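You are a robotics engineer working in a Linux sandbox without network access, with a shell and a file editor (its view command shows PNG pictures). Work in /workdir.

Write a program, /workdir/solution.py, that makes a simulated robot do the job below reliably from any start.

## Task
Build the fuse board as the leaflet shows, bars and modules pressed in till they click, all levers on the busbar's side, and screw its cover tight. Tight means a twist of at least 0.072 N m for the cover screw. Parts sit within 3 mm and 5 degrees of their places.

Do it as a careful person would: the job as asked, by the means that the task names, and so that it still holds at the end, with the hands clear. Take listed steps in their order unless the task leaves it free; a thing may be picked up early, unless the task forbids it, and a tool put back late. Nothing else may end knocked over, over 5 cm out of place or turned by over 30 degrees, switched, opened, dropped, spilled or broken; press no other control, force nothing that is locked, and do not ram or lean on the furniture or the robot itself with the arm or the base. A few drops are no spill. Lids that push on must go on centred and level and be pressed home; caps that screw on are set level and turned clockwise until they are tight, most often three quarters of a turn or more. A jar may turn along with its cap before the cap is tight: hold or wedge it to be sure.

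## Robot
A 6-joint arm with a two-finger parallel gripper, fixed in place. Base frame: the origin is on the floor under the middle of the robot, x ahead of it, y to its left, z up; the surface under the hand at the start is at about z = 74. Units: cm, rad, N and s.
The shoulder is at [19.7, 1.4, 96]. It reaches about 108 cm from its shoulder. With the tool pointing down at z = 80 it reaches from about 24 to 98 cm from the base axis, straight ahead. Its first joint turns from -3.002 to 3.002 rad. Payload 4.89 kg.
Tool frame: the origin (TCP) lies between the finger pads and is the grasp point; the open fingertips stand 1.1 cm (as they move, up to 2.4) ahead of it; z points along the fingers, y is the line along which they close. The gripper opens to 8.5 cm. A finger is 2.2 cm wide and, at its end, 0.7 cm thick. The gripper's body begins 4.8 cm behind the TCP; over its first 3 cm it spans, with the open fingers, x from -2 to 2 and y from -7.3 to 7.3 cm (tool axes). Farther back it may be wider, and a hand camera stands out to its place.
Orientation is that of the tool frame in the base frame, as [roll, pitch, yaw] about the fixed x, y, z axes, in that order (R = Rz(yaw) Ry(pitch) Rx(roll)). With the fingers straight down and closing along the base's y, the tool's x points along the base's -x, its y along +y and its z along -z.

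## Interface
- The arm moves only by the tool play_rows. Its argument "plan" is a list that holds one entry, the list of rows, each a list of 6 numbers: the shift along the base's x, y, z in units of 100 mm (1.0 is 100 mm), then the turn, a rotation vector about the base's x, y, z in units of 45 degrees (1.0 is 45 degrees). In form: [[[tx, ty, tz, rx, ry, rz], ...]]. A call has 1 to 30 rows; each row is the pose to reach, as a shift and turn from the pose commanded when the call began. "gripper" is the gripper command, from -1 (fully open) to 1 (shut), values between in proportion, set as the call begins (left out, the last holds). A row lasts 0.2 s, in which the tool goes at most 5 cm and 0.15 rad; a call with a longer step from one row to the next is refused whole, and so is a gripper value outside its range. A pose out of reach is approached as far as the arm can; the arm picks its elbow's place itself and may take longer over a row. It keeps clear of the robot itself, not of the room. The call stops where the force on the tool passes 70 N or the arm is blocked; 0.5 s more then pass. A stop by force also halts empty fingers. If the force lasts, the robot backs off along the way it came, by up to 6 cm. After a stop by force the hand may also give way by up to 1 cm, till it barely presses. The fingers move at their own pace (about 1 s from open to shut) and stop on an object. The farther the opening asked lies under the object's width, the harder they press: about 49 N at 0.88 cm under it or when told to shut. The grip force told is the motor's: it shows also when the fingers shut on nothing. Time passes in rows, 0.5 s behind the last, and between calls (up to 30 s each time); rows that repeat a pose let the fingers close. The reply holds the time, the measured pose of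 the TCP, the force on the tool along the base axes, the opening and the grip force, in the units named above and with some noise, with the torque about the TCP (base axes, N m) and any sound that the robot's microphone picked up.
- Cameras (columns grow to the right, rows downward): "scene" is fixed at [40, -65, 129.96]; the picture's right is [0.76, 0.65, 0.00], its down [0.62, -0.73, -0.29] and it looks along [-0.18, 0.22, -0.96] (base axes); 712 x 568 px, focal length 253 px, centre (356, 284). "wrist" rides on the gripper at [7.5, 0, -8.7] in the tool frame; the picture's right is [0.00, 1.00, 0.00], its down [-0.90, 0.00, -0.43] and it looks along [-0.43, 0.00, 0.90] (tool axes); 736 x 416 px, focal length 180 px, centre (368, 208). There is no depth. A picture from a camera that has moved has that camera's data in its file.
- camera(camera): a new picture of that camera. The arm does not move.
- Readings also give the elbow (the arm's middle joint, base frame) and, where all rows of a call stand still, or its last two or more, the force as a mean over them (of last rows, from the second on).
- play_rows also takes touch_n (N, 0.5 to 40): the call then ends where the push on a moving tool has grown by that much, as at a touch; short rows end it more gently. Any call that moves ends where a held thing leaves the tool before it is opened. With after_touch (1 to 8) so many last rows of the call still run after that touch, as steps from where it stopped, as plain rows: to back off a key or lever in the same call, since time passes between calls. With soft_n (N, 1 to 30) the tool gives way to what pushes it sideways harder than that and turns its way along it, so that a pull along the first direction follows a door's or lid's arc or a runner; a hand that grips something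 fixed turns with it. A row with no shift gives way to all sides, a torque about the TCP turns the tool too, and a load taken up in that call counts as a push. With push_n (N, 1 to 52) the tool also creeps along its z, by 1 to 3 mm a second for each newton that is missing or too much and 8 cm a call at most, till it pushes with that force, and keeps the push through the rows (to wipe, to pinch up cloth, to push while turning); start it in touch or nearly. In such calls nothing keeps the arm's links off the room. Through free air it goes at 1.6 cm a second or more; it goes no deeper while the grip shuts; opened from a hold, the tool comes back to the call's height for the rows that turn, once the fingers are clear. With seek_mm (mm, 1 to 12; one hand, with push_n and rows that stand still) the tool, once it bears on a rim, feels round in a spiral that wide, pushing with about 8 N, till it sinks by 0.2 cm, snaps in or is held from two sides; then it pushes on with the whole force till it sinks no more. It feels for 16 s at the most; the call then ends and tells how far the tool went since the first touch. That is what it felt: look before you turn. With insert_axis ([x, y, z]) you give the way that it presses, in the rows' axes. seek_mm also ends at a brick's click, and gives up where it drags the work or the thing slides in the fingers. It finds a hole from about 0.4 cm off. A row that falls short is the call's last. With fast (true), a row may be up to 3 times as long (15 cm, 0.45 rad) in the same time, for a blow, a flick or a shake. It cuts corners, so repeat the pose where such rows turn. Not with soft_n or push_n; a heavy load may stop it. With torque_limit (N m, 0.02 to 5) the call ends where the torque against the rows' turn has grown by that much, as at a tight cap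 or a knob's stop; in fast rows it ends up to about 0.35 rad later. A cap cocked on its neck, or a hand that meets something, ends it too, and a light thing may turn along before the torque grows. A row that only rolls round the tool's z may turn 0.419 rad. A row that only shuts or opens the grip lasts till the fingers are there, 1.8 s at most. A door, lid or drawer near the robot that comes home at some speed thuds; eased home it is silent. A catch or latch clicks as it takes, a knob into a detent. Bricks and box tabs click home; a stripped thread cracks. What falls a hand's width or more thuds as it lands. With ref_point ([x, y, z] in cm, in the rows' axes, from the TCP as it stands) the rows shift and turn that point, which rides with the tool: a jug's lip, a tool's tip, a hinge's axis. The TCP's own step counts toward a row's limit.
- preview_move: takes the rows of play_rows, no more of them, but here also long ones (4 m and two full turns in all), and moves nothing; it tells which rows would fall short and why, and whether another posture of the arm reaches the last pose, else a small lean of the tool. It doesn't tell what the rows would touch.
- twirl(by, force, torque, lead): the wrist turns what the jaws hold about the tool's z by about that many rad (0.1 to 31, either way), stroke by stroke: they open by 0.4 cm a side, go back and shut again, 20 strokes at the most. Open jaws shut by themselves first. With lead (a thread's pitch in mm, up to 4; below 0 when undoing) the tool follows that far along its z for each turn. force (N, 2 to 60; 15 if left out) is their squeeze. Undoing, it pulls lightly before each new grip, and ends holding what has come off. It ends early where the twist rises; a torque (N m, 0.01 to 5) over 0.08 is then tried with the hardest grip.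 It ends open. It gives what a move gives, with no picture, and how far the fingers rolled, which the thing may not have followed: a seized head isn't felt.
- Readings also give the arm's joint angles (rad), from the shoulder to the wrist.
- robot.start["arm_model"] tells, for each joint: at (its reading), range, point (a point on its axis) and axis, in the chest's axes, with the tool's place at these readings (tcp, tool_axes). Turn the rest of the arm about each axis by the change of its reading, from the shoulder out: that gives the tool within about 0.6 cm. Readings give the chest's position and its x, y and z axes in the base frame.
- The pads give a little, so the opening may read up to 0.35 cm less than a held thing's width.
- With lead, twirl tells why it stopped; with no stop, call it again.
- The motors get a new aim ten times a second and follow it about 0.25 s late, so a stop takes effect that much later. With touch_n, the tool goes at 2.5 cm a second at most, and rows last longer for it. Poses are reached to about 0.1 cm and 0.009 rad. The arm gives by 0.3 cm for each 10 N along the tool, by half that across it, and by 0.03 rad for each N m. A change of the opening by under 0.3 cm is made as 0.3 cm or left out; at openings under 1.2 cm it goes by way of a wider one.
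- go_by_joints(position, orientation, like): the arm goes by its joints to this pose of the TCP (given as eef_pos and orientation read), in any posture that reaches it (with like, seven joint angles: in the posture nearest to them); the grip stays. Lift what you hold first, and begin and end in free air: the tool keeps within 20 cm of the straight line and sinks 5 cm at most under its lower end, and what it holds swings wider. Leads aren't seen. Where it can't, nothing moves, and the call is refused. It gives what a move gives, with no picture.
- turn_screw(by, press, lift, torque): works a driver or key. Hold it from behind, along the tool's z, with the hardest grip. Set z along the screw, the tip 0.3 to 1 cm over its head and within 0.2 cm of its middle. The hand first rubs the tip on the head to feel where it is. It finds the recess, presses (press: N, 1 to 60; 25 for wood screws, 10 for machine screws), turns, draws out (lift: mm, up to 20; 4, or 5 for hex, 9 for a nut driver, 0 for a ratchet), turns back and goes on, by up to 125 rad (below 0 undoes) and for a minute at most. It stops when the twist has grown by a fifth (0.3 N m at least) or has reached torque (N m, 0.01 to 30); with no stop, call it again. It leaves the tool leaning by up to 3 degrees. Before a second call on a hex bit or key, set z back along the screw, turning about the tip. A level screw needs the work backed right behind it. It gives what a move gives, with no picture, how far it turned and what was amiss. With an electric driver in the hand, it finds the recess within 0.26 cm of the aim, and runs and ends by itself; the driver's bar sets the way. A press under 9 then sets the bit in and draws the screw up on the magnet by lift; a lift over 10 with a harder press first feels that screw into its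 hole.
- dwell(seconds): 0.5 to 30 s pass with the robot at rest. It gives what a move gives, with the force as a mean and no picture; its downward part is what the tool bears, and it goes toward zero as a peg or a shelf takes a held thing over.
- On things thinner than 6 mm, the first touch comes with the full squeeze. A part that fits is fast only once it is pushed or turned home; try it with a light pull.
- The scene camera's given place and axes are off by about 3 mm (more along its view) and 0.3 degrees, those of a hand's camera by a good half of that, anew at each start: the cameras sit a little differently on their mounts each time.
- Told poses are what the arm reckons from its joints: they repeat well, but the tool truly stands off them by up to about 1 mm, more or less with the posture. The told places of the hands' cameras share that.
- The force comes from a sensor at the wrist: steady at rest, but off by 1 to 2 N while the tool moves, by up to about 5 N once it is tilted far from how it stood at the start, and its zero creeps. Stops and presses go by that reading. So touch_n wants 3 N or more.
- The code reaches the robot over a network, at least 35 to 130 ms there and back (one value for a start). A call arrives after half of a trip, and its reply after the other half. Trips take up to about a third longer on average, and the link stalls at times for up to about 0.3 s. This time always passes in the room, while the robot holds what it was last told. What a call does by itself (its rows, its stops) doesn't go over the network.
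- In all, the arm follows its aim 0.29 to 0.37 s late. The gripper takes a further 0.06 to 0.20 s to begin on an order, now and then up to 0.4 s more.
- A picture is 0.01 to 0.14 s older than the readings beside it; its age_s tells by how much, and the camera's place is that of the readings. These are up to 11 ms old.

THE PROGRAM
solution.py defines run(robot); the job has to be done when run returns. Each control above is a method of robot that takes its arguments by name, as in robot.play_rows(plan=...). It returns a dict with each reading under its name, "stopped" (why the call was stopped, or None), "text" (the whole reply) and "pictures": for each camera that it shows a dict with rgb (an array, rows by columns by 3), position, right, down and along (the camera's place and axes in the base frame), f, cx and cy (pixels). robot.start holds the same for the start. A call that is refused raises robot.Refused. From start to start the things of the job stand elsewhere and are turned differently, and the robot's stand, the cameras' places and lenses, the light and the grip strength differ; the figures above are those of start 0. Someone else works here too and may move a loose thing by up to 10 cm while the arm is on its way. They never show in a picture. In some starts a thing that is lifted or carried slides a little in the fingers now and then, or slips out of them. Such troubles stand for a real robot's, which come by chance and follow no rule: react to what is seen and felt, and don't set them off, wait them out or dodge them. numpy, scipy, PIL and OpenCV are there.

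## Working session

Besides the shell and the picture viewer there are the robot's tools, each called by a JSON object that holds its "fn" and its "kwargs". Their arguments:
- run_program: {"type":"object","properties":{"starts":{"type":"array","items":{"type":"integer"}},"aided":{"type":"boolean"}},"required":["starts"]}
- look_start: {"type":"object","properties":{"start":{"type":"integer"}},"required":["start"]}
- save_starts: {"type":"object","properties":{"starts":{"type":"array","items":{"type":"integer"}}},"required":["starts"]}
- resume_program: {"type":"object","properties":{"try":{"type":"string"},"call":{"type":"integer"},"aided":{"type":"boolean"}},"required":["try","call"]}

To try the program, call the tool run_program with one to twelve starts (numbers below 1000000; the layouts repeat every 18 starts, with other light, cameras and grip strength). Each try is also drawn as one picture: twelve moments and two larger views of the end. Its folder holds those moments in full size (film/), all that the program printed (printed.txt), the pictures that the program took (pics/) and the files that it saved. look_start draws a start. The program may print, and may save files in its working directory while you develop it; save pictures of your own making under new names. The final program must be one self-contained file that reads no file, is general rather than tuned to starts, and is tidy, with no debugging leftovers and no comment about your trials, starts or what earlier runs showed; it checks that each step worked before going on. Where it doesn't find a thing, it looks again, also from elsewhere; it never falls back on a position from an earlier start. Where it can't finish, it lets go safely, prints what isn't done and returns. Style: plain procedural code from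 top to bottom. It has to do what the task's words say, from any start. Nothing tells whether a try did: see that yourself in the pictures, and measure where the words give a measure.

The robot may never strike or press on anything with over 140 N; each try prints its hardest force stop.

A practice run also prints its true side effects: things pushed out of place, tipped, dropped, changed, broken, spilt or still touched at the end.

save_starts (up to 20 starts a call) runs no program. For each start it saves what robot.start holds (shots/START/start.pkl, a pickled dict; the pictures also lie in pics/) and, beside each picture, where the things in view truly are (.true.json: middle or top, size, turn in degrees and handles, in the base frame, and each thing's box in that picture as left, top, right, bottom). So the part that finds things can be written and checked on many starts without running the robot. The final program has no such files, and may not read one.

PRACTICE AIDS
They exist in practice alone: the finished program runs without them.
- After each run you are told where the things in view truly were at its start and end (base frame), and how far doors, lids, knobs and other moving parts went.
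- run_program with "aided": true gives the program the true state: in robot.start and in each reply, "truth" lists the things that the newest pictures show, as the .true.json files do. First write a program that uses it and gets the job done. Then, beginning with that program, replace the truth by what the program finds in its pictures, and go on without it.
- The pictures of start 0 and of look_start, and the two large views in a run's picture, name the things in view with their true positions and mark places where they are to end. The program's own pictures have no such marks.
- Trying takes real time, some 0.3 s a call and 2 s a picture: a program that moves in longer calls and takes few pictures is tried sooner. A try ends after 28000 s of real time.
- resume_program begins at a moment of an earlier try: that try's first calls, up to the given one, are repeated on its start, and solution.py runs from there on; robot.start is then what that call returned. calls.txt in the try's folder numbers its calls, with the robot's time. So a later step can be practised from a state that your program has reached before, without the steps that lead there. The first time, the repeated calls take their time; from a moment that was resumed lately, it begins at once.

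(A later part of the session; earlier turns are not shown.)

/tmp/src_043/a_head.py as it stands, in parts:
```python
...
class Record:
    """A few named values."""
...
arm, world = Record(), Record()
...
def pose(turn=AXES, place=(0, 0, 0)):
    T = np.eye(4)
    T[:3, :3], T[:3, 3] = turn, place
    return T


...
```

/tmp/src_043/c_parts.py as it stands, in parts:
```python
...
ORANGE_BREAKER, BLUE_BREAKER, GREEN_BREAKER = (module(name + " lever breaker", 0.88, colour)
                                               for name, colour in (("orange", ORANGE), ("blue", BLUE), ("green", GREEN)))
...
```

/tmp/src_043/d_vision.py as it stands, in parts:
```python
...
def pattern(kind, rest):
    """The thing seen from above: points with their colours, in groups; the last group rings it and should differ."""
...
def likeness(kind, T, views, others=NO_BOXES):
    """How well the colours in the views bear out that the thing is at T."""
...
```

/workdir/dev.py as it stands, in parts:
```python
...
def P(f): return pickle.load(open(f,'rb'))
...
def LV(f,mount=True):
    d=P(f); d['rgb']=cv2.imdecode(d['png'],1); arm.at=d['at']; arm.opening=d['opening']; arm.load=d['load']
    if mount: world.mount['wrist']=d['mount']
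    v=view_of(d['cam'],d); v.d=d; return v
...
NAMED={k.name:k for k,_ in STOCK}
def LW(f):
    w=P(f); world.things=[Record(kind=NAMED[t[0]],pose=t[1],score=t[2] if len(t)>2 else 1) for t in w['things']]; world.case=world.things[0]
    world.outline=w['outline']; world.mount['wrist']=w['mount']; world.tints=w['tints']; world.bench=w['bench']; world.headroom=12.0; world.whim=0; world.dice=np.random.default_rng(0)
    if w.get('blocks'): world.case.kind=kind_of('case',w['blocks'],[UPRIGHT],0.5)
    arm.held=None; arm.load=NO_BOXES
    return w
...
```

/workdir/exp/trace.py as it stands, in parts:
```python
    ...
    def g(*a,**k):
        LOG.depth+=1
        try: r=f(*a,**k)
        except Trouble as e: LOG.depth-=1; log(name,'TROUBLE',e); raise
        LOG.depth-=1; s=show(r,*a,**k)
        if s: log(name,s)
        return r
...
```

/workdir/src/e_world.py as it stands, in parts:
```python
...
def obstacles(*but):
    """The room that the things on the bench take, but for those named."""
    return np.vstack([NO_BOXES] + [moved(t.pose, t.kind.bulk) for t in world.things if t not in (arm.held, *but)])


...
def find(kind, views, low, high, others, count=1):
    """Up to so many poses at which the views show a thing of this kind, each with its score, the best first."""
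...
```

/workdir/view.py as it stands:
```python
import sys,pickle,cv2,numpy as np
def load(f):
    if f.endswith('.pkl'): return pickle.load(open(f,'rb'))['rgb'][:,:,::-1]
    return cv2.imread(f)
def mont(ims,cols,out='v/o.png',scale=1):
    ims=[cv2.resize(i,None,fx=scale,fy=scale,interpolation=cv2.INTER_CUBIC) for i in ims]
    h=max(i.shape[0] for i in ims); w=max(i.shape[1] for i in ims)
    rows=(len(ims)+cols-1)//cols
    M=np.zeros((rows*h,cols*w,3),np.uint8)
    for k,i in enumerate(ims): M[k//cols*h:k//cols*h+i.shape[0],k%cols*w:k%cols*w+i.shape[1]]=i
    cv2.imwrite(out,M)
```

View /workdir/v/o.png

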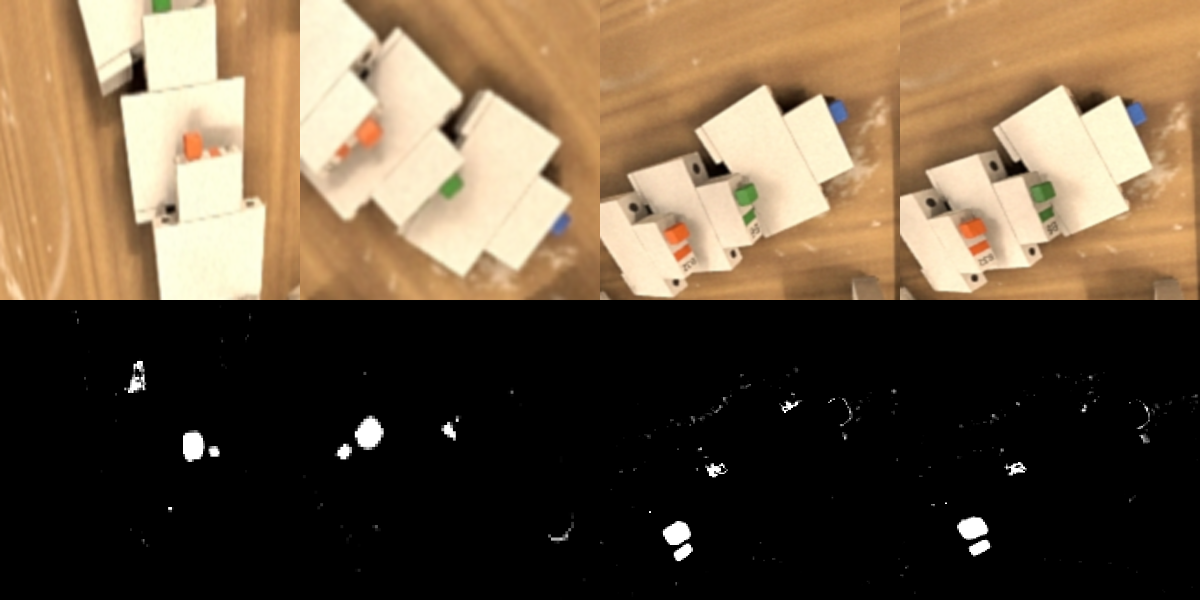

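```bash
cd /workdir && cat > t55.py <<'EOF'
from dev import *
dr='runs/045_start117'; LW(dr+'/state_0625.pkl')
d=P(f'{dr}/view_115.pkl'); world.tints=d['tints']; v=LV(f'{dr}/view_115.pkl')
world.things=[Record(kind=NAMED[n],pose=T) for n,T in d['things']]
others=obstacles(); p=np.array([37.9,-52.7])
for k in (ORANGE_BREAKER,BLUE_BREAKER,GREEN_BREAKER):
    for s,T in find(k,[v],p-3,p+3,others): 
        print(k.name,s,T.round(2)[:3].tolist(),likeness(k,T,[v],others),[(len(g),set(g[:,3].tolist())) for g in pattern(k,pose(T[:3,:3]))])
EOF
python t55.py
```

```text
orange lever breaker 0.2061305761296865 [[0.0, -0.86, -0.51, 37.85], [0.0, 0.51, -0.86, -49.02], [1.0, 0.0, 0.0, 74.88]] 0.5889065000102446 [(5, {1.0}), (40, {6.0}), (40, {6.0})]
blue lever breaker 0.6313024062498186 [[-0.0, 0.86, 0.5, 35.92], [-0.0, -0.5, 0.86, -55.99], [1.0, 0.0, 0.0, 74.88]] 0.8107992137963455 [(40, {6.0}), (40, {6.0})]
green lever breaker 0.2396494661455015 [[0.0, -0.86, -0.52, 39.73], [0.0, 0.52, -0.86, -49.56], [1.0, 0.0, 0.0, 74.88]] 0.6767809002148943 [(2, {4.0}), (40, {6.0}), (40, {4.0, 6.0})]
```

```bash
cd /workdir && grep -B7 -E "^ 694 +seat main switch h 0.14|^ 223 +seat busbar h -0.16" runs/04[1-5]*/log.txt | sed 's/  */ /g; s/runs.//; s/.log.txt//' | cut -c1-150; grep -c "snap" runs/045_start11[047]/log.txt; grep -h "heard" runs/04[1-5]*/log.txt | sed 's/.*heard: //' | sort | uniq -c | sort -rn | head
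```

```text
042_start91- 640 tap 0.13 at [ 8.05 -0.11 2.63] F [ 1.9 -1.3 -2.9]
042_start91- 654 press False z 9.84
042_start91- 658 tap 0.13 at [ 8.09 -0.02 2.63] F [ 1.7 0.7 -1.8]
042_start91- 672 press False z 9.82
042_start91- 677 tap 0.10 at [ 8.05 -0.11 2.6 ] F [-0.3 -1.9 0.2]
042_start91- 692 press False z 9.71
042_start91- 693 touch -0.13 over aim; z 9.86 F [ 0.9 -0.2 -2.5]
042_start91: 694 seat main switch h 0.14 off [-0.03 -0.27]
--
045_start117- 165 tap 0.22 at [-1.78 -6.72 3.47] F [ 1.6 -0.7 0. ]
045_start117- 181 press False z 6.59
045_start117- 186 tap -0.05 at [-1.7 -6.47 3.2 ] F [ 1. -1. 0.1]
045_start117- 201 press False z 6.28
045_start117- 205 tap -0.04 at [-1.83 -6.49 3.21] F [ 2.1 -1.8 1. ]
045_start117- 221 press False z 6.28
045_start117- 222 touch -0.21 over aim; z 6.42 F [ 1.7 0.2 -0.2]
045_start117: 223 seat busbar h -0.16 off [-0.12 0.11]
runs/045_start110/log.txt:12
runs/045_start114/log.txt:12
runs/045_start117/log.txt:8
    264 snap']
     24 thud']
      3 thud, thud, thud']
```

```bash
cd /workdir && awk '$1>=44 && $1<=228' runs/045_start117/log.txt | sed 's/  */ /g' | grep -v "album\|find \|neighb" | cut -c1-150;  awk '$1>=560 && $1<=660' runs/042_start91/log.txt | sed 's/  */ /g' | grep -v "album\|find \|neighb" | cut -c1-150 | tail -14
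```

```text
 44 confirm screw True view 19 [75.16 5.83 74.42] yaw 20.1 up [-0.99 0. 0.17] 
 44 survey DONE t 130 real 304 cpu 49
 55 confirm busbar True view 24 [ 40.64 -37.85 74.6 ] yaw 86.5 up [0. 1. 0.] err [-0.06 0.07 0. ] tyaw 86.0 tilt 90
 55 plan busbar last False w 2.6 back [-0.5 0.87 0. ] open 4.2/4.2 to [ 40.25 -36.66 81.5 ] yaw -165.0 up [-1. 0. 0.] q [-1.2 0.8 1.3 1.1 1.5 0.1]
 58 refit busbar True 0.89 view 25 moved [ 0.01 -0. ] 0.1 err [-0.05 0.07 0. ] tyaw 86.0 tilt 90
 65 pick busbar w 2.59 grip 56.8
 68 grip [0.76, 0.84] view 26 changed [ 0.06 -0.02 -0. ] 0.0 err [-0.05 0.03 0.03] tyaw -36.0 tilt 90
 71 touch 0.59 over aim; z 8.16 F [ 3. -2. 1.9]
 76 put done
 78 confirm busbar True view 27 [ 40.17 -36.64 81.5 ] yaw -166.3 up [-1. 0. 0.] err [-0.09 0.06 0. ] tyaw 15.0 tilt 90
 78 plan busbar last True w 1.2 back [0. 0. 1.] open 2.8/2.1 to [ 60.13 -38.47 77.25] yaw 42.5 up [0. 0. 1.] q [-0.8 0.6 1.6 2.3 1.6 -1.6]
 81 refit busbar True 0.78 view 28 moved [-0.05 0. ] 2.8 err [-0.13 -0. 0. ] tyaw 15.0 tilt 90
 90 pick busbar w 1.19 grip 47.8
 93 grip [0.5, 0.6] view 29 changed [0.03 0.03 0. ] 0.0 err [-0.4 -0.26 0.1 ] tyaw 42.0 tilt 1
 93 refit case True 0.77 view 29 moved [-0. -0.03] 0.0 err [-0.04 0.02 0. ] tyaw -138.0 tilt 0
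 98 tap 0.65 at [-1.76 -6.11 3.9 ] F [ 2.3 -0.7 0.3]
 102 tap 0.45 at [-1.76 -6.49 3.7 ] F [ 2.4 -1.5 1. ]
 120 press False z 6.42
 124 tap 0.34 at [-1.85 -6.66 3.59] F [ 1.9 -0.8 -0.1]
 140 press False z 6.64
 144 tap 0.06 at [-1.9 -6.5 3.31] F [-0.1 -0.3 0.5]
 160 press False z 6.35
 165 tap 0.22 at [-1.78 -6.72 3.47] F [ 1.6 -0.7 0. ]
 181 press False z 6.59
 186 tap -0.05 at [-1.7 -6.47 3.2 ] F [ 1. -1. 0.1]
 201 press False z 6.28
 205 tap -0.04 at [-1.83 -6.49 3.21] F [ 2.1 -1.8 1. ]
 221 press False z 6.28
 222 touch -0.21 over aim; z 6.42 F [ 1.7 0.2 -0.2]
 223 seat busbar h -0.16 off [-0.12 0.11]
 227 install DONE busbar t 535 real 935 cpu 70
 596 recover done
 598 confirm case True view 87 [ 58.81 -36.48 74. ] yaw 144.2 up [0. 0. 1.] err [-0.09 0.02 0. ] tyaw 145.0 tilt 0
 600 confirm main switch True view 88 [ 38.65 -45.94 74. ] yaw -145.5 up [0. 0. 1.] err [-0.05 0.06 -0.03] tyaw -145.0 tilt 0
 600 plan main switch last True w 4.44 back [0. 0. 1.] open 6.0/6.0 to [ 52.23 -31.73 76.5 ] yaw 144.2 up [0. 0. 1.] q [-0.8 0.4 1.9 2.3 1.6 -0.2]
 603 refit main switch True 0.83 view 89 moved [ 0.08 -0.06] 0.2 err [ 0.03 -0.01 -0.03] tyaw -145.0 tilt 0
 611 pick main switch w 4.48 grip 34.5
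 613 grip [0.73, 0.73] view 90 changed [ 0.04 -0.06 -0. ] 0.0 err [-0.08 0.01 -0.03] tyaw 145.0 tilt 0
 613 refit case True 0.69 view 90 moved [-0.01 -0.02] 0.2 err [-0.1 -0. 0. ] tyaw 145.0 tilt 0
 617 tap 0.48 at [8.13 0.57 2.98] F [ 0. 0.3 -1.1]
 620 tap 0.29 at [8.07 0.06 2.79] F [-0.2 0.3 0.3]
 635 press False z 9.83
 640 tap 0.13 at [ 8.05 -0.11 2.63] F [ 1.9 -1.3 -2.9]
 654 press False z 9.84
 658 tap 0.13 at [ 8.09 -0.02 2.63] F [ 1.7 0.7 -1.8]
```

```bash
cd /workdir && awk '$1>=400 && $1<=600' runs/042_start91/log.txt | sed 's/  */ /g' | grep -v "album\|find \|neighb\| tap \|refit" | cut -c1-150 | tail -22; grep -h "press False" runs/04[1-5]*/log.txt | wc -l; for r in runs/04[1-5]*; do awk -v r=$r '/ plan .* last True/{n=0} /press False/{n++} / seat /{ if (n>0 && $3!="cover" && $3!="cable") print r, n, $0; n=0}' $r/log.txt; done | sed 's/  */ /g' | cut -c1-110
```

```text
 462 touch 0.64 over aim; z 8.01 F [ 0. 0.8 -2.3]
 467 put done
 468 recover done
 470 confirm case True view 82 [ 58.83 -36.42 74. ] yaw 144.3 up [0. 0. 1.] err [0.03 0.08 0. ] tyaw 145.0 tilt 0
 472 confirm main switch True view 83 [ 38.67 -45.81 74. ] yaw -145.2 up [0. 0. 1.] err [-0.03 -0.01 -0.03] tyaw -145.0 tilt 0
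 472 plan main switch last True w 4.44 back [0. 0. 1.] open 6.0/6.0 to [ 52.23 -31.69 76.5 ] yaw 144.3 up [0. 0. 1.] q [-0.8 0.4 1.9 2.3 1.6 -0.2]
 482 pick main switch w 4.48 grip 34.7
 484 grip [0.75, 0.77] view 85 changed [ 0.05 -0.06 0. ] 0.0 err [-0.06 -0.02 0.05] tyaw 145.0 tilt 0
 506 press False z 9.85
 523 press False z 9.82
 541 press False z 9.85
 559 press False z 9.74
 580 press False z 9.72
 584 seat TROUBLE the main switch did not go into its place
 584 install TROUBLE the main switch did not go into its place
 587 grip [0.46, 0.57] view 86 changed [-0.13 0.12 0. ] 0.0 err [ 0.04 0.07 -0.18] tyaw -145.0 tilt 2
 590 touch 0.56 over aim; z 7.15 F [-0.1 0.6 -1.9]
 595 put done
 596 recover done
 598 confirm case True view 87 [ 58.81 -36.48 74. ] yaw 144.2 up [0. 0. 1.] err [-0.09 0.02 0. ] tyaw 145.0 tilt 0
 600 confirm main switch True view 88 [ 38.65 -45.94 74. ] yaw -145.5 up [0. 0. 1.] err [-0.05 0.06 -0.03] tyaw -145.0 tilt 0
 600 plan main switch last True w 4.44 back [0. 0. 1.] open 6.0/6.0 to [ 52.23 -31.73 76.5 ] yaw 144.2 up [0. 0. 1.] q [-0.8 0.4 1.9 2.3 1.6 -0.2]
113
runs/042_start91 4 456 seat TROUBLE the main switch did not go into its place
runs/042_start91 5 584 seat TROUBLE the main switch did not go into its place
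runs/042_start91 4 694 seat main switch h 0.14 off [-0.03 -0.27]
runs/045_start111 3 496 seat TROUBLE the cable entry did not go into its place
runs/045_start117 6 223 seat busbar h -0.16 off [-0.12 0.11]
runs/045_start117 2 813 seat orange lever breaker h -0.13 off [ 0. -0.03]
runs/045_start117 2 1073 seat blue lever breaker h -0.60 off [ 0.01 -0.05]
runs/045_start117 2 1497 seat green lever breaker h -0.25 off [-0.03 0.01]
runs/045_start119 7 510 seat TROUBLE the cable entry did not go into its place
```

```bash
cd /workdir && sed 's/  */ /g' runs/042_start91/log.txt | grep -v "album\|find \|neighb\| tap \|refit\|confirm\| plan\| grip\|touch\|put done" | cut -c1-130 | head -24; sed -n 1676,1700p runs/042_start91/solution.py | cut -c1-220
```

```text
 47 survey DONE t 150 real 356 cpu 57
 101 . [ 64.05 -32.23 80.54] F [-12.18 3.15 27.03] w 1.22 None ['heard: snap']
 102 press True z 6.54
 102 seat busbar h 0.10 off [0.03 0.19]
 106 install DONE busbar t 283 real 443 cpu 63
 174 DROP neutral bar high [6.2 3.1 2.2] 90
 247 . [ 59.54 -45.04 81.24] F [-3.47 3.38 19.28] w 0.9 None ['heard: snap']
 248 press True z 7.24
 248 seat earth bar h 0.01 off [-0.03 0.04]
 252 install DONE earth bar t 603 real 633 cpu 73
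 264 . [ 34.97 -38.77 80.06] F [-0.8 0.4 0. ] w 0.96 stopped in row 5: the held thing left the tool; the commanded pose is now the
 264 pick TROUBLE the cable entry slipped out of the fingers
 264 install TROUBLE the cable entry slipped out of the fingers
 271 recover done
 298 press False z 9.81
 307 press False z 8.03
 307 seat cable entry h -0.00 off [-0.09 -0.1 ]
 311 install DONE cable entry t 726 real 715 cpu 75
 356 DROP cable entry low [-3.8 13.8 1.7] 0
 392 press False z 10.56
 410 press False z 10.51
 431 press False z 10.46
 452 press False z 10.45
 456 seat TROUBLE the main switch did not go into its place
def case_views():
    out=[]
    for x,y in ((-8,-6),(8,-6),(8,6),(-8,6)):
        look_at(apply(world.case.pose,(x,y,0)),21); out.append((LOG.n,inverse(world.case.pose)@arm.aim))
    return out
def drop(step,mode,rng):
    set_opening(FULL_OPENING); locate(world.case); before=case_views(); pose0=world.case.pose
    case=world.case
    if step is None:
        thing=thing_of(DRIVER); tr=fetch(thing,[world.case.pose @ shift(0, 6.8, COVER_TOP + 3) @ spin(2, turn) for turn in range(0, 360, 15)],True); T=tr.place@inverse(arm.grip)
    else:
        thing=thing_of(step.kind); tr=fetch(thing,[case.pose @ step.site @ spin(2, turn) for turn in step.turns],True); T=tr.place@inverse(arm.grip)
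    if mode=='any': T=along_case(T,*(rng.uniform(-1,1,2)*(10,7)-(inverse(case.pose)@tr.place)[:2,3]))
    travel(hover(T))
    if mode=='low': feel(along_case(raised(T,step.rim+0.8),-0.15,0.4))
    else: glide(along_case(arm.aim,*rng.normal(0,.4,2))@spin(0,rng.normal(0,4))@spin(1,rng.normal(0,4)))
    at=arm.at@arm.grip; w=arm.opening; hold(None,None); set_opening(w+0.9,4); forget(thing); glide(hover(arm.aim),1.0); set_opening(FULL_OPENING)
    after=[]
    for _,rel in before:
        travel(case.pose@rel); look(); after.append(LOG.n)
        tru=[q for q in LOG.truth if thing.kind.name in q['name'] and (thing.kind is not COVER or 'screw' not in q['name']) and (thing.kind is not SCREW or 'driver' not in q['name'])]
    c=apply(at,thing.kind.middle); q=min(tru,key=lambda q:np.linalg.norm(q['centre'][:2]-c[:2])) if tru else None
    close=[]
    if q and np.linalg.norm(q['centre'][:2]-c[:2])<20: c=np.array(q['centre'])
    for lean,side in ((0,0),(25,0),(25,120),(25,-120)):
```

```bash
cd /workdir && wc -l src/*.py && cat build.sh && cat src/a_head.py src/b_arm.py
```

```text
   144 src/a_head.py
   189 src/b_arm.py
   113 src/c_parts.py
   311 src/d_vision.py
   234 src/e_world.py
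   272 src/ee_stray.py
   240 src/f_plan.py
   208 src/g_moves.py
   173 src/h_fit.py
   148 src/i_screw.py
    48 src/z_run.py
  2080 total
#!/bin/bash
# usage: build.sh [extra files]
cd /workdir; cat src/*.py "$@" > solution.py
"""Builds the fuse board. Lengths are in cm; poses are 4 x 4 matrices in the base frame."""
from functools import lru_cache
from itertools import takewhile

import cv2
import numpy as np
from numpy.lib.stride_tricks import sliding_window_view
from scipy.ndimage import distance_transform_edt, gaussian_filter1d
from scipy.spatial.transform import Rotation

UP = np.array([0.0, 0.0, 1.0])
AXES = np.eye(3)
NO_BOXES = np.zeros((0, 15))


class Record:
    """A few named values."""

    def __init__(self, **values):
        self.__dict__.update(values)


class Trouble(Exception):
    """A step did not work out."""


arm, world = Record(), Record()


# ---------------------------------------------------------------- geometry

def pose(turn=AXES, place=(0, 0, 0)):
    T = np.eye(4)
    T[:3, :3], T[:3, 3] = turn, place
    return T


def shift(x=0.0, y=0.0, z=0.0):
    return pose(place=(x, y, z))


def spin(axis, degrees):
    c, s = np.cos(np.radians(degrees)), np.sin(np.radians(degrees))
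    i, j = (axis + 1) % 3, (axis + 2) % 3
    T = np.eye(4)
    T[i, i], T[i, j], T[j, i], T[j, j] = c, -s, s, c
    return T


def inverse(T):
    return pose(T[:3, :3].T, -T[:3, :3].T @ T[:3, 3])


def apply(T, points):
    return np.asarray(points, float) @ T[:3, :3].T + T[:3, 3]


def unit(v):
    return np.asarray(v, float) / np.linalg.norm(v)


def rotation_vector(R):
    return Rotation.from_matrix(R).as_rotvec()


def rotation_matrix(v):
    return Rotation.from_rotvec(v).as_matrix()


def degrees_between(A, B):
    return np.degrees(np.linalg.norm(rotation_vector(A[:3, :3] @ B[:3, :3].T)))


def distance(A, B):
    return np.linalg.norm(A[:3, 3] - B[:3, 3])


def raised(T, height):
    return shift(z=height) @ T


def swung(T, centre, degrees):
    """T turned about the upright line through the centre."""
    return pose(place=centre) @ spin(2, degrees) @ pose(place=-centre) @ T


def heading(v):
    return np.degrees(np.arctan2(v[1], v[0]))


def solids(bounds, T=np.eye(4)):
    """Boxes given by their two corners, as rows of centre, half size and axes, placed at T."""
    bounds = np.asarray(bounds, float).reshape(-1, 2, 3)
    axes = np.tile(T[:3, :3].ravel(), (len(bounds), 1))
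    return np.hstack([apply(T, bounds.mean(1)), abs(bounds[:, 1] - bounds[:, 0]) / 2, axes])


def moved(T, boxes):
    axes = T[:3, :3] @ boxes[:, 6:].reshape(-1, 3, 3)
    return np.hstack([apply(T, boxes[:, :3]), boxes[:, 3:6], axes.reshape(-1, 9)])


def extent(boxes):
    """Half size of each box along the base axes."""
    return (abs(boxes[:, 6:].reshape(-1, 3, 3)) * boxes[:, None, 3:6]).sum(2)


def corners_of(boxes):
    signs = np.indices((2, 2, 2)).reshape(3, -1).T * 2 - 1
    return boxes[:, None, :3] + signs * boxes[:, None, 3:6] @ boxes[:, 6:].reshape(-1, 3, 3).transpose(0, 2, 1)


def lowest(boxes):
    return (boxes[:, 2] - extent(boxes)[:, 2]).min()


def gap(A, B, most=3.0):
    """The least distance between two sets of boxes, by separating axes; below 0 where they overlap."""
    if not len(A) or not len(B):
        return most
    apart = abs(A[:, None, :3] - B[None, :, :3]) - extent(A)[:, None] - extent(B)[None]
    i, j = np.nonzero(apart.max(2) < most)
    if not len(i):
        return most
    a, b = A[i, 6:].reshape(-1, 3, 3), B[j, 6:].reshape(-1, 3, 3)
    ea, eb = a.transpose(0, 2, 1), b.transpose(0, 2, 1)
    axes = np.concatenate([ea, eb, np.cross(ea[:, :, None], eb[:, None]).reshape(-1, 9, 3)], 1)
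    length = np.linalg.norm(axes, axis=2)
    room = abs(axes @ (A[i, :3] - B[j, :3])[:, :, None]) - abs(axes @ a) @ A[i, 3:6, None] - abs(axes @ b) @ B[j, 3:6, None]
    room = np.where(length > 0.05, room[:, :, 0] / np.maximum(length, 0.05), -np.inf)
    return min(most, room.max(1).min())


def first_hit(starts, ways, boxes, skin=0.0):
    """For each ray, after how many lengths of its way it enters a box, and which box that is."""
    if not len(boxes):
        return np.full(len(ways), np.inf), np.zeros(len(ways), int)
    axes = boxes[:, 6:].reshape(-1, 3, 3).transpose(0, 2, 1)
    start = (axes @ np.atleast_2d(starts).T - axes @ boxes[:, :3, None]).astype(np.float32)
    pace = 1 / ((axes @ ways.T).astype(np.float32) + np.float32(1e-9))
    middle, spread = -start * pace, (boxes[:, 3:6, None] + skin).astype(np.float32) * abs(pace)
    enter, leave = (middle - spread).max(1), (middle + spread).min(1)
    enter[(enter >= leave) | (leave <= 0)] = np.inf
    return enter.min(0), enter.argmin(0)

# ---------------------------------------------------------------- the arm and its hand

UPPER_ARM, FOREARM, WRIST_SIDE, WRIST_OUT, TOOL_LENGTH = 42.5, 39.2, 13.4, 10.0, 24.2
JOINT_LOW = np.array([-1.84, -1.6, 0.22, -1.1, 0.22, -2.98])
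JOINT_HIGH = np.array([2.9, 1.9, 2.75, 4.7, 2.9, 2.98])
FLIP = np.diag([-1.0, 1.0, -1.0])
FULL_OPENING = 8.52
PAD = 1.1
SPRING = 0.03
CAMERA = np.array([7.5, 0.0, -8.7])


def joints_for(T):
    """The six joint angles that put the tool at T (one pose or many), the elbow up; the arm is straight where T is too far."""
    x, y, z = np.moveaxis(T[..., :3, 3] - TOOL_LENGTH * T[..., :3, 2] - arm.base, -1, 0)
    out = np.sqrt(np.maximum(x ** 2 + y ** 2 - WRIST_SIDE ** 2, 1.0))
    q1 = np.arctan2(y, x) - np.arctan2(WRIST_SIDE, out)
    R = np.moveaxis(T[..., :3, :3] @ FLIP, (-2, -1), (0, 1))
    ahead, aside = np.cos(q1) * R[0] + np.sin(q1) * R[1], np.cos(q1) * R[1] - np.sin(q1) * R[0]
    pitch, roll, q6 = np.arctan2(ahead[2], R[2, 2]), -np.arcsin(np.clip(aside[2], -1, 1)), -np.arctan2(aside[0], aside[1])
    out, high = out - WRIST_OUT * np.cos(pitch), z + WRIST_OUT * np.sin(pitch)
    q3 = np.arccos(np.clip((out ** 2 + high ** 2 - UPPER_ARM ** 2 - FOREARM ** 2) / (2 * UPPER_ARM * FOREARM), -1, 1))
    q2 = np.arctan2(out, high) - np.arctan2(FOREARM * np.sin(q3), UPPER_ARM + FOREARM * np.cos(q3))
    return np.stack([q1, q2, q3, q2 + q3 - pitch, np.pi / 2 - roll, q6], -1)


def links_at(q):
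    """Frames of the forearm's end, of the wrist's middle and of the tool at these joint angles."""
    d = np.degrees(q)
    forearm = (pose(place=arm.base) @ spin(2, d[0]) @ spin(1, d[1]) @ shift(z=UPPER_ARM)
               @ spin(1, d[2]) @ shift(z=FOREARM))
    wrist = forearm @ spin(1, -d[3]) @ shift(y=WRIST_SIDE)
    return forearm, wrist, wrist @ shift(x=WRIST_OUT) @ spin(0, 90 - d[4]) @ pose(FLIP) @ spin(2, d[5]) @ shift(z=TOOL_LENGTH)


def reachable(T):
    q = joints_for(T)
    return ((q > JOINT_LOW) & (q < JOINT_HIGH)).all(-1)


def strain(T):
    """Grows as the joints near their limits and as the tool leans."""
    q = joints_for(T)
    return np.exp(-3 * np.minimum(q - JOINT_LOW, JOINT_HIGH - q)).sum(-1) + 1 + T[..., 2, 2]


def fingertip(opening):
    """How far the fingertips stand ahead of the TCP."""
    return np.sqrt(5.715 ** 2 - ((opening - 1.1) / 2) ** 2) - 3.255


def pads(opening):
    y, z = opening / 2, fingertip(opening)
    return solids([[(-PAD, s * y, z - 3.75), (PAD, s * (y + 0.7), z)] for s in (-1, 1)])


@lru_cache(maxsize=200)
def hand(opening):
    """The gripper's outline in the tool frame."""
    y, z = opening / 2, fingertip(opening)
    bounds = [[(-2, -4.2, -10.3), (2, 4.2, -7)], [(-2, -2.5, -7), (2, 2.5, -4.8)],
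              [(-5.7, -1.8, -13.2), (-3, 1.8, -8.4)], [(3, -0.8, -13.6), (7.5, 0.8, -11)]]
    parts = [pads(opening), solids([(-1.75, -1.8, -3.4), (1.75, 1.8, -0.1)], pose(place=CAMERA) @ spin(1, -25.5))]
    parts += [solids([(-3.9, -1.6, -29), (3.9, 1.6, -10.2)], spin(2, a)) for a in (0, 45, 90, 135)]
    for s in (-1, 1):
        bounds += [[(-0.8, s * y, z - 3.9), (0.8, s * (y + 1.25), z - 0.6)]]
        knuckle, elbow = (y + 2.2, z - 5.0), (5.9 + 0.6 * min(opening / 4, 1), -7.0 - 0.31 * opening)
        for start, end, half_x, half in (((1.3, -7.8), (y + 0.75, z - 4.3), 2.0, 0.6), (knuckle, elbow, 1.3, 0.85),
                                         ((y + 0.8, z - 4.7), knuckle, 1.3, 0.7), ((3.1, -8.4), elbow, 1.0, 0.85)):
            way = np.subtract(end, start) * (s, 1)
            along = shift(0, s * start[0], start[1]) @ spin(0, heading(way))
            parts.append(solids([(-half_x, -half, -half), (half_x, np.linalg.norm(way) + half, half)], along))
    return np.vstack(parts + [solids(bounds)])


def arm_outline(T):
    forearm, wrist, _ = links_at(joints_for(T))
    return np.vstack([solids([(-4, -5.5, -FOREARM), (4, 7, 4)], forearm), solids([(-5.5, -7, -4), (14, 4, 4)], wrist)])


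def tool_down(place, camera_heading):
    """The tool pointing straight down, with its camera on the side given in degrees."""
    return pose(place=place) @ spin(2, camera_heading + 180) @ pose(FLIP)


def note(reply):
    arm.reply = reply
    arm.at = pose(Rotation.from_euler("xyz", reply["orientation"]).as_matrix(), reply["eef_pos"])
    arm.opening = reply["gripper_width"]
    arm.force = np.array(reply.get("mean force", reply["contact_force"]))
    arm.heard += " ".join(line for line in reply["text"].splitlines() if line.startswith("heard"))


def play(poses, **options):
    """Moves the tool through the poses, one to a row. Returns whether it got to the last one."""
    for first in range(0, len(poses), 30):
        part = poses[first:first + 30]
        rows = [np.r_[(T[:3, 3] - arm.aim[:3, 3]) / 10, rotation_vector(T[:3, :3] @ arm.aim[:3, :3].T) / (np.pi / 4)].tolist()
                for T in part]
        try:
            note(arm.robot.play_rows(plan=[rows], **options))
        except arm.robot.Refused as refusal:
            raise Trouble(f"a move was refused: {refusal}")
        if arm.reply["stopped"] or "out of reach" in arm.reply["text"]:
            arm.aim = arm.at
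            if arm.held and "left the tool" in str(arm.reply["stopped"]):
                arm.slipped = True
                check_hold()
            return False
        arm.aim = part[-1]
    return True


def line(A, B, step=4.0):
    way, turn = B[:3, 3] - A[:3, 3], rotation_vector(B[:3, :3] @ A[:3, :3].T)
    count = max(1, int(np.ceil(max(np.linalg.norm(way) / step, np.linalg.norm(turn) / 0.12))))
    return [pose(rotation_matrix(turn * k / count) @ A[:3, :3], A[:3, 3] + way * k / count) for k in range(1, count + 1)]


def glide(T, step=4.0):
    return play(line(arm.aim, T, step) + [T])


def settle(T):
    """Brings the tool to T in free air. The arm moves in steps of 1 mm and half a degree; a greater miss is taken out."""
    for _ in range(3):
        glide(T, 1.0)
        if abs(arm.at - T)[:3, 3].max() < 0.085 and np.degrees(abs(rotation_vector(arm.at[:3, :3] @ T[:3, :3].T))).max() < 0.35:
            return
        arm.aim = arm.at


def feel(T, newtons=5.0, step=0.4):
    """Moves slowly to T. Returns whether the tool touched something on its way."""
    start = arm.aim[:3, 3]
    if play(line(arm.aim, T, step), touch_n=newtons):
        return False
    if "row's line" in arm.reply["text"]:
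        way = unit(T[:3, 3] - start)
        arm.aim = pose(T[:3, :3], start + way * (way @ (arm.at[:3, 3] - start)))
    return True


def set_opening(opening, rows=1):
    play([arm.aim] * rows, gripper=float(np.clip(1 - 2 * opening / FULL_OPENING, -1, 1)))


def grasping_outline():
    """The hand with what it holds, in the tool frame."""
    return np.vstack([hand(arm.opening), arm.load])


def above(T, outline, level):
    """T raised till the outline, given in the tool frame, and the wrist are over the level."""
    return raised(T, max(0.0, level - min(lowest(moved(T, outline)), lowest(arm_outline(T)))))


def hover(T):
    """T raised till the hand and its load pass over everything."""
    return above(T, grasping_outline(), free_level())


def route(A, B):
    """Poses from A up over everything, across by the joints, and down to B."""
    outline, level = grasping_outline(), free_level()
    tall = np.vstack([NO_BOXES] + [moved(t.pose, t.kind.bulk) for t in world.things if t.kind is LEAFLET])

    def inside(T):
        for _ in range(20):
            if joints_for(T)[2] > JOINT_LOW[2] and gap(np.vstack([moved(T, outline), arm_outline(T)]), tall) >= 3:
                break
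            T = shift(*1.5 * unit((arm.base - T[:3, 3]) * (1, 1, 0))) @ T
        return T

    first, last = above(A, outline, level), above(B, outline, level)
    start, end = joints_for(first), joints_for(last)
    count = int(np.ceil(abs(end - start).max() / 0.1))
    corners = [inside(above(links_at(start + (end - start) * k / count)[2], outline, level)) for k in range(1, count)]
    poses = []
    for corner in [first, first] + corners + [last, last, B]:
        poses += line(poses[-1] if poses else A, corner)
    return poses


def travel(T):
    """Takes the tool and its load to T by way of free air."""
    if not play(route(arm.aim, T)):
        raise Trouble("the arm was stopped on its way: " + str(arm.reply["stopped"] or "out of reach"))
```

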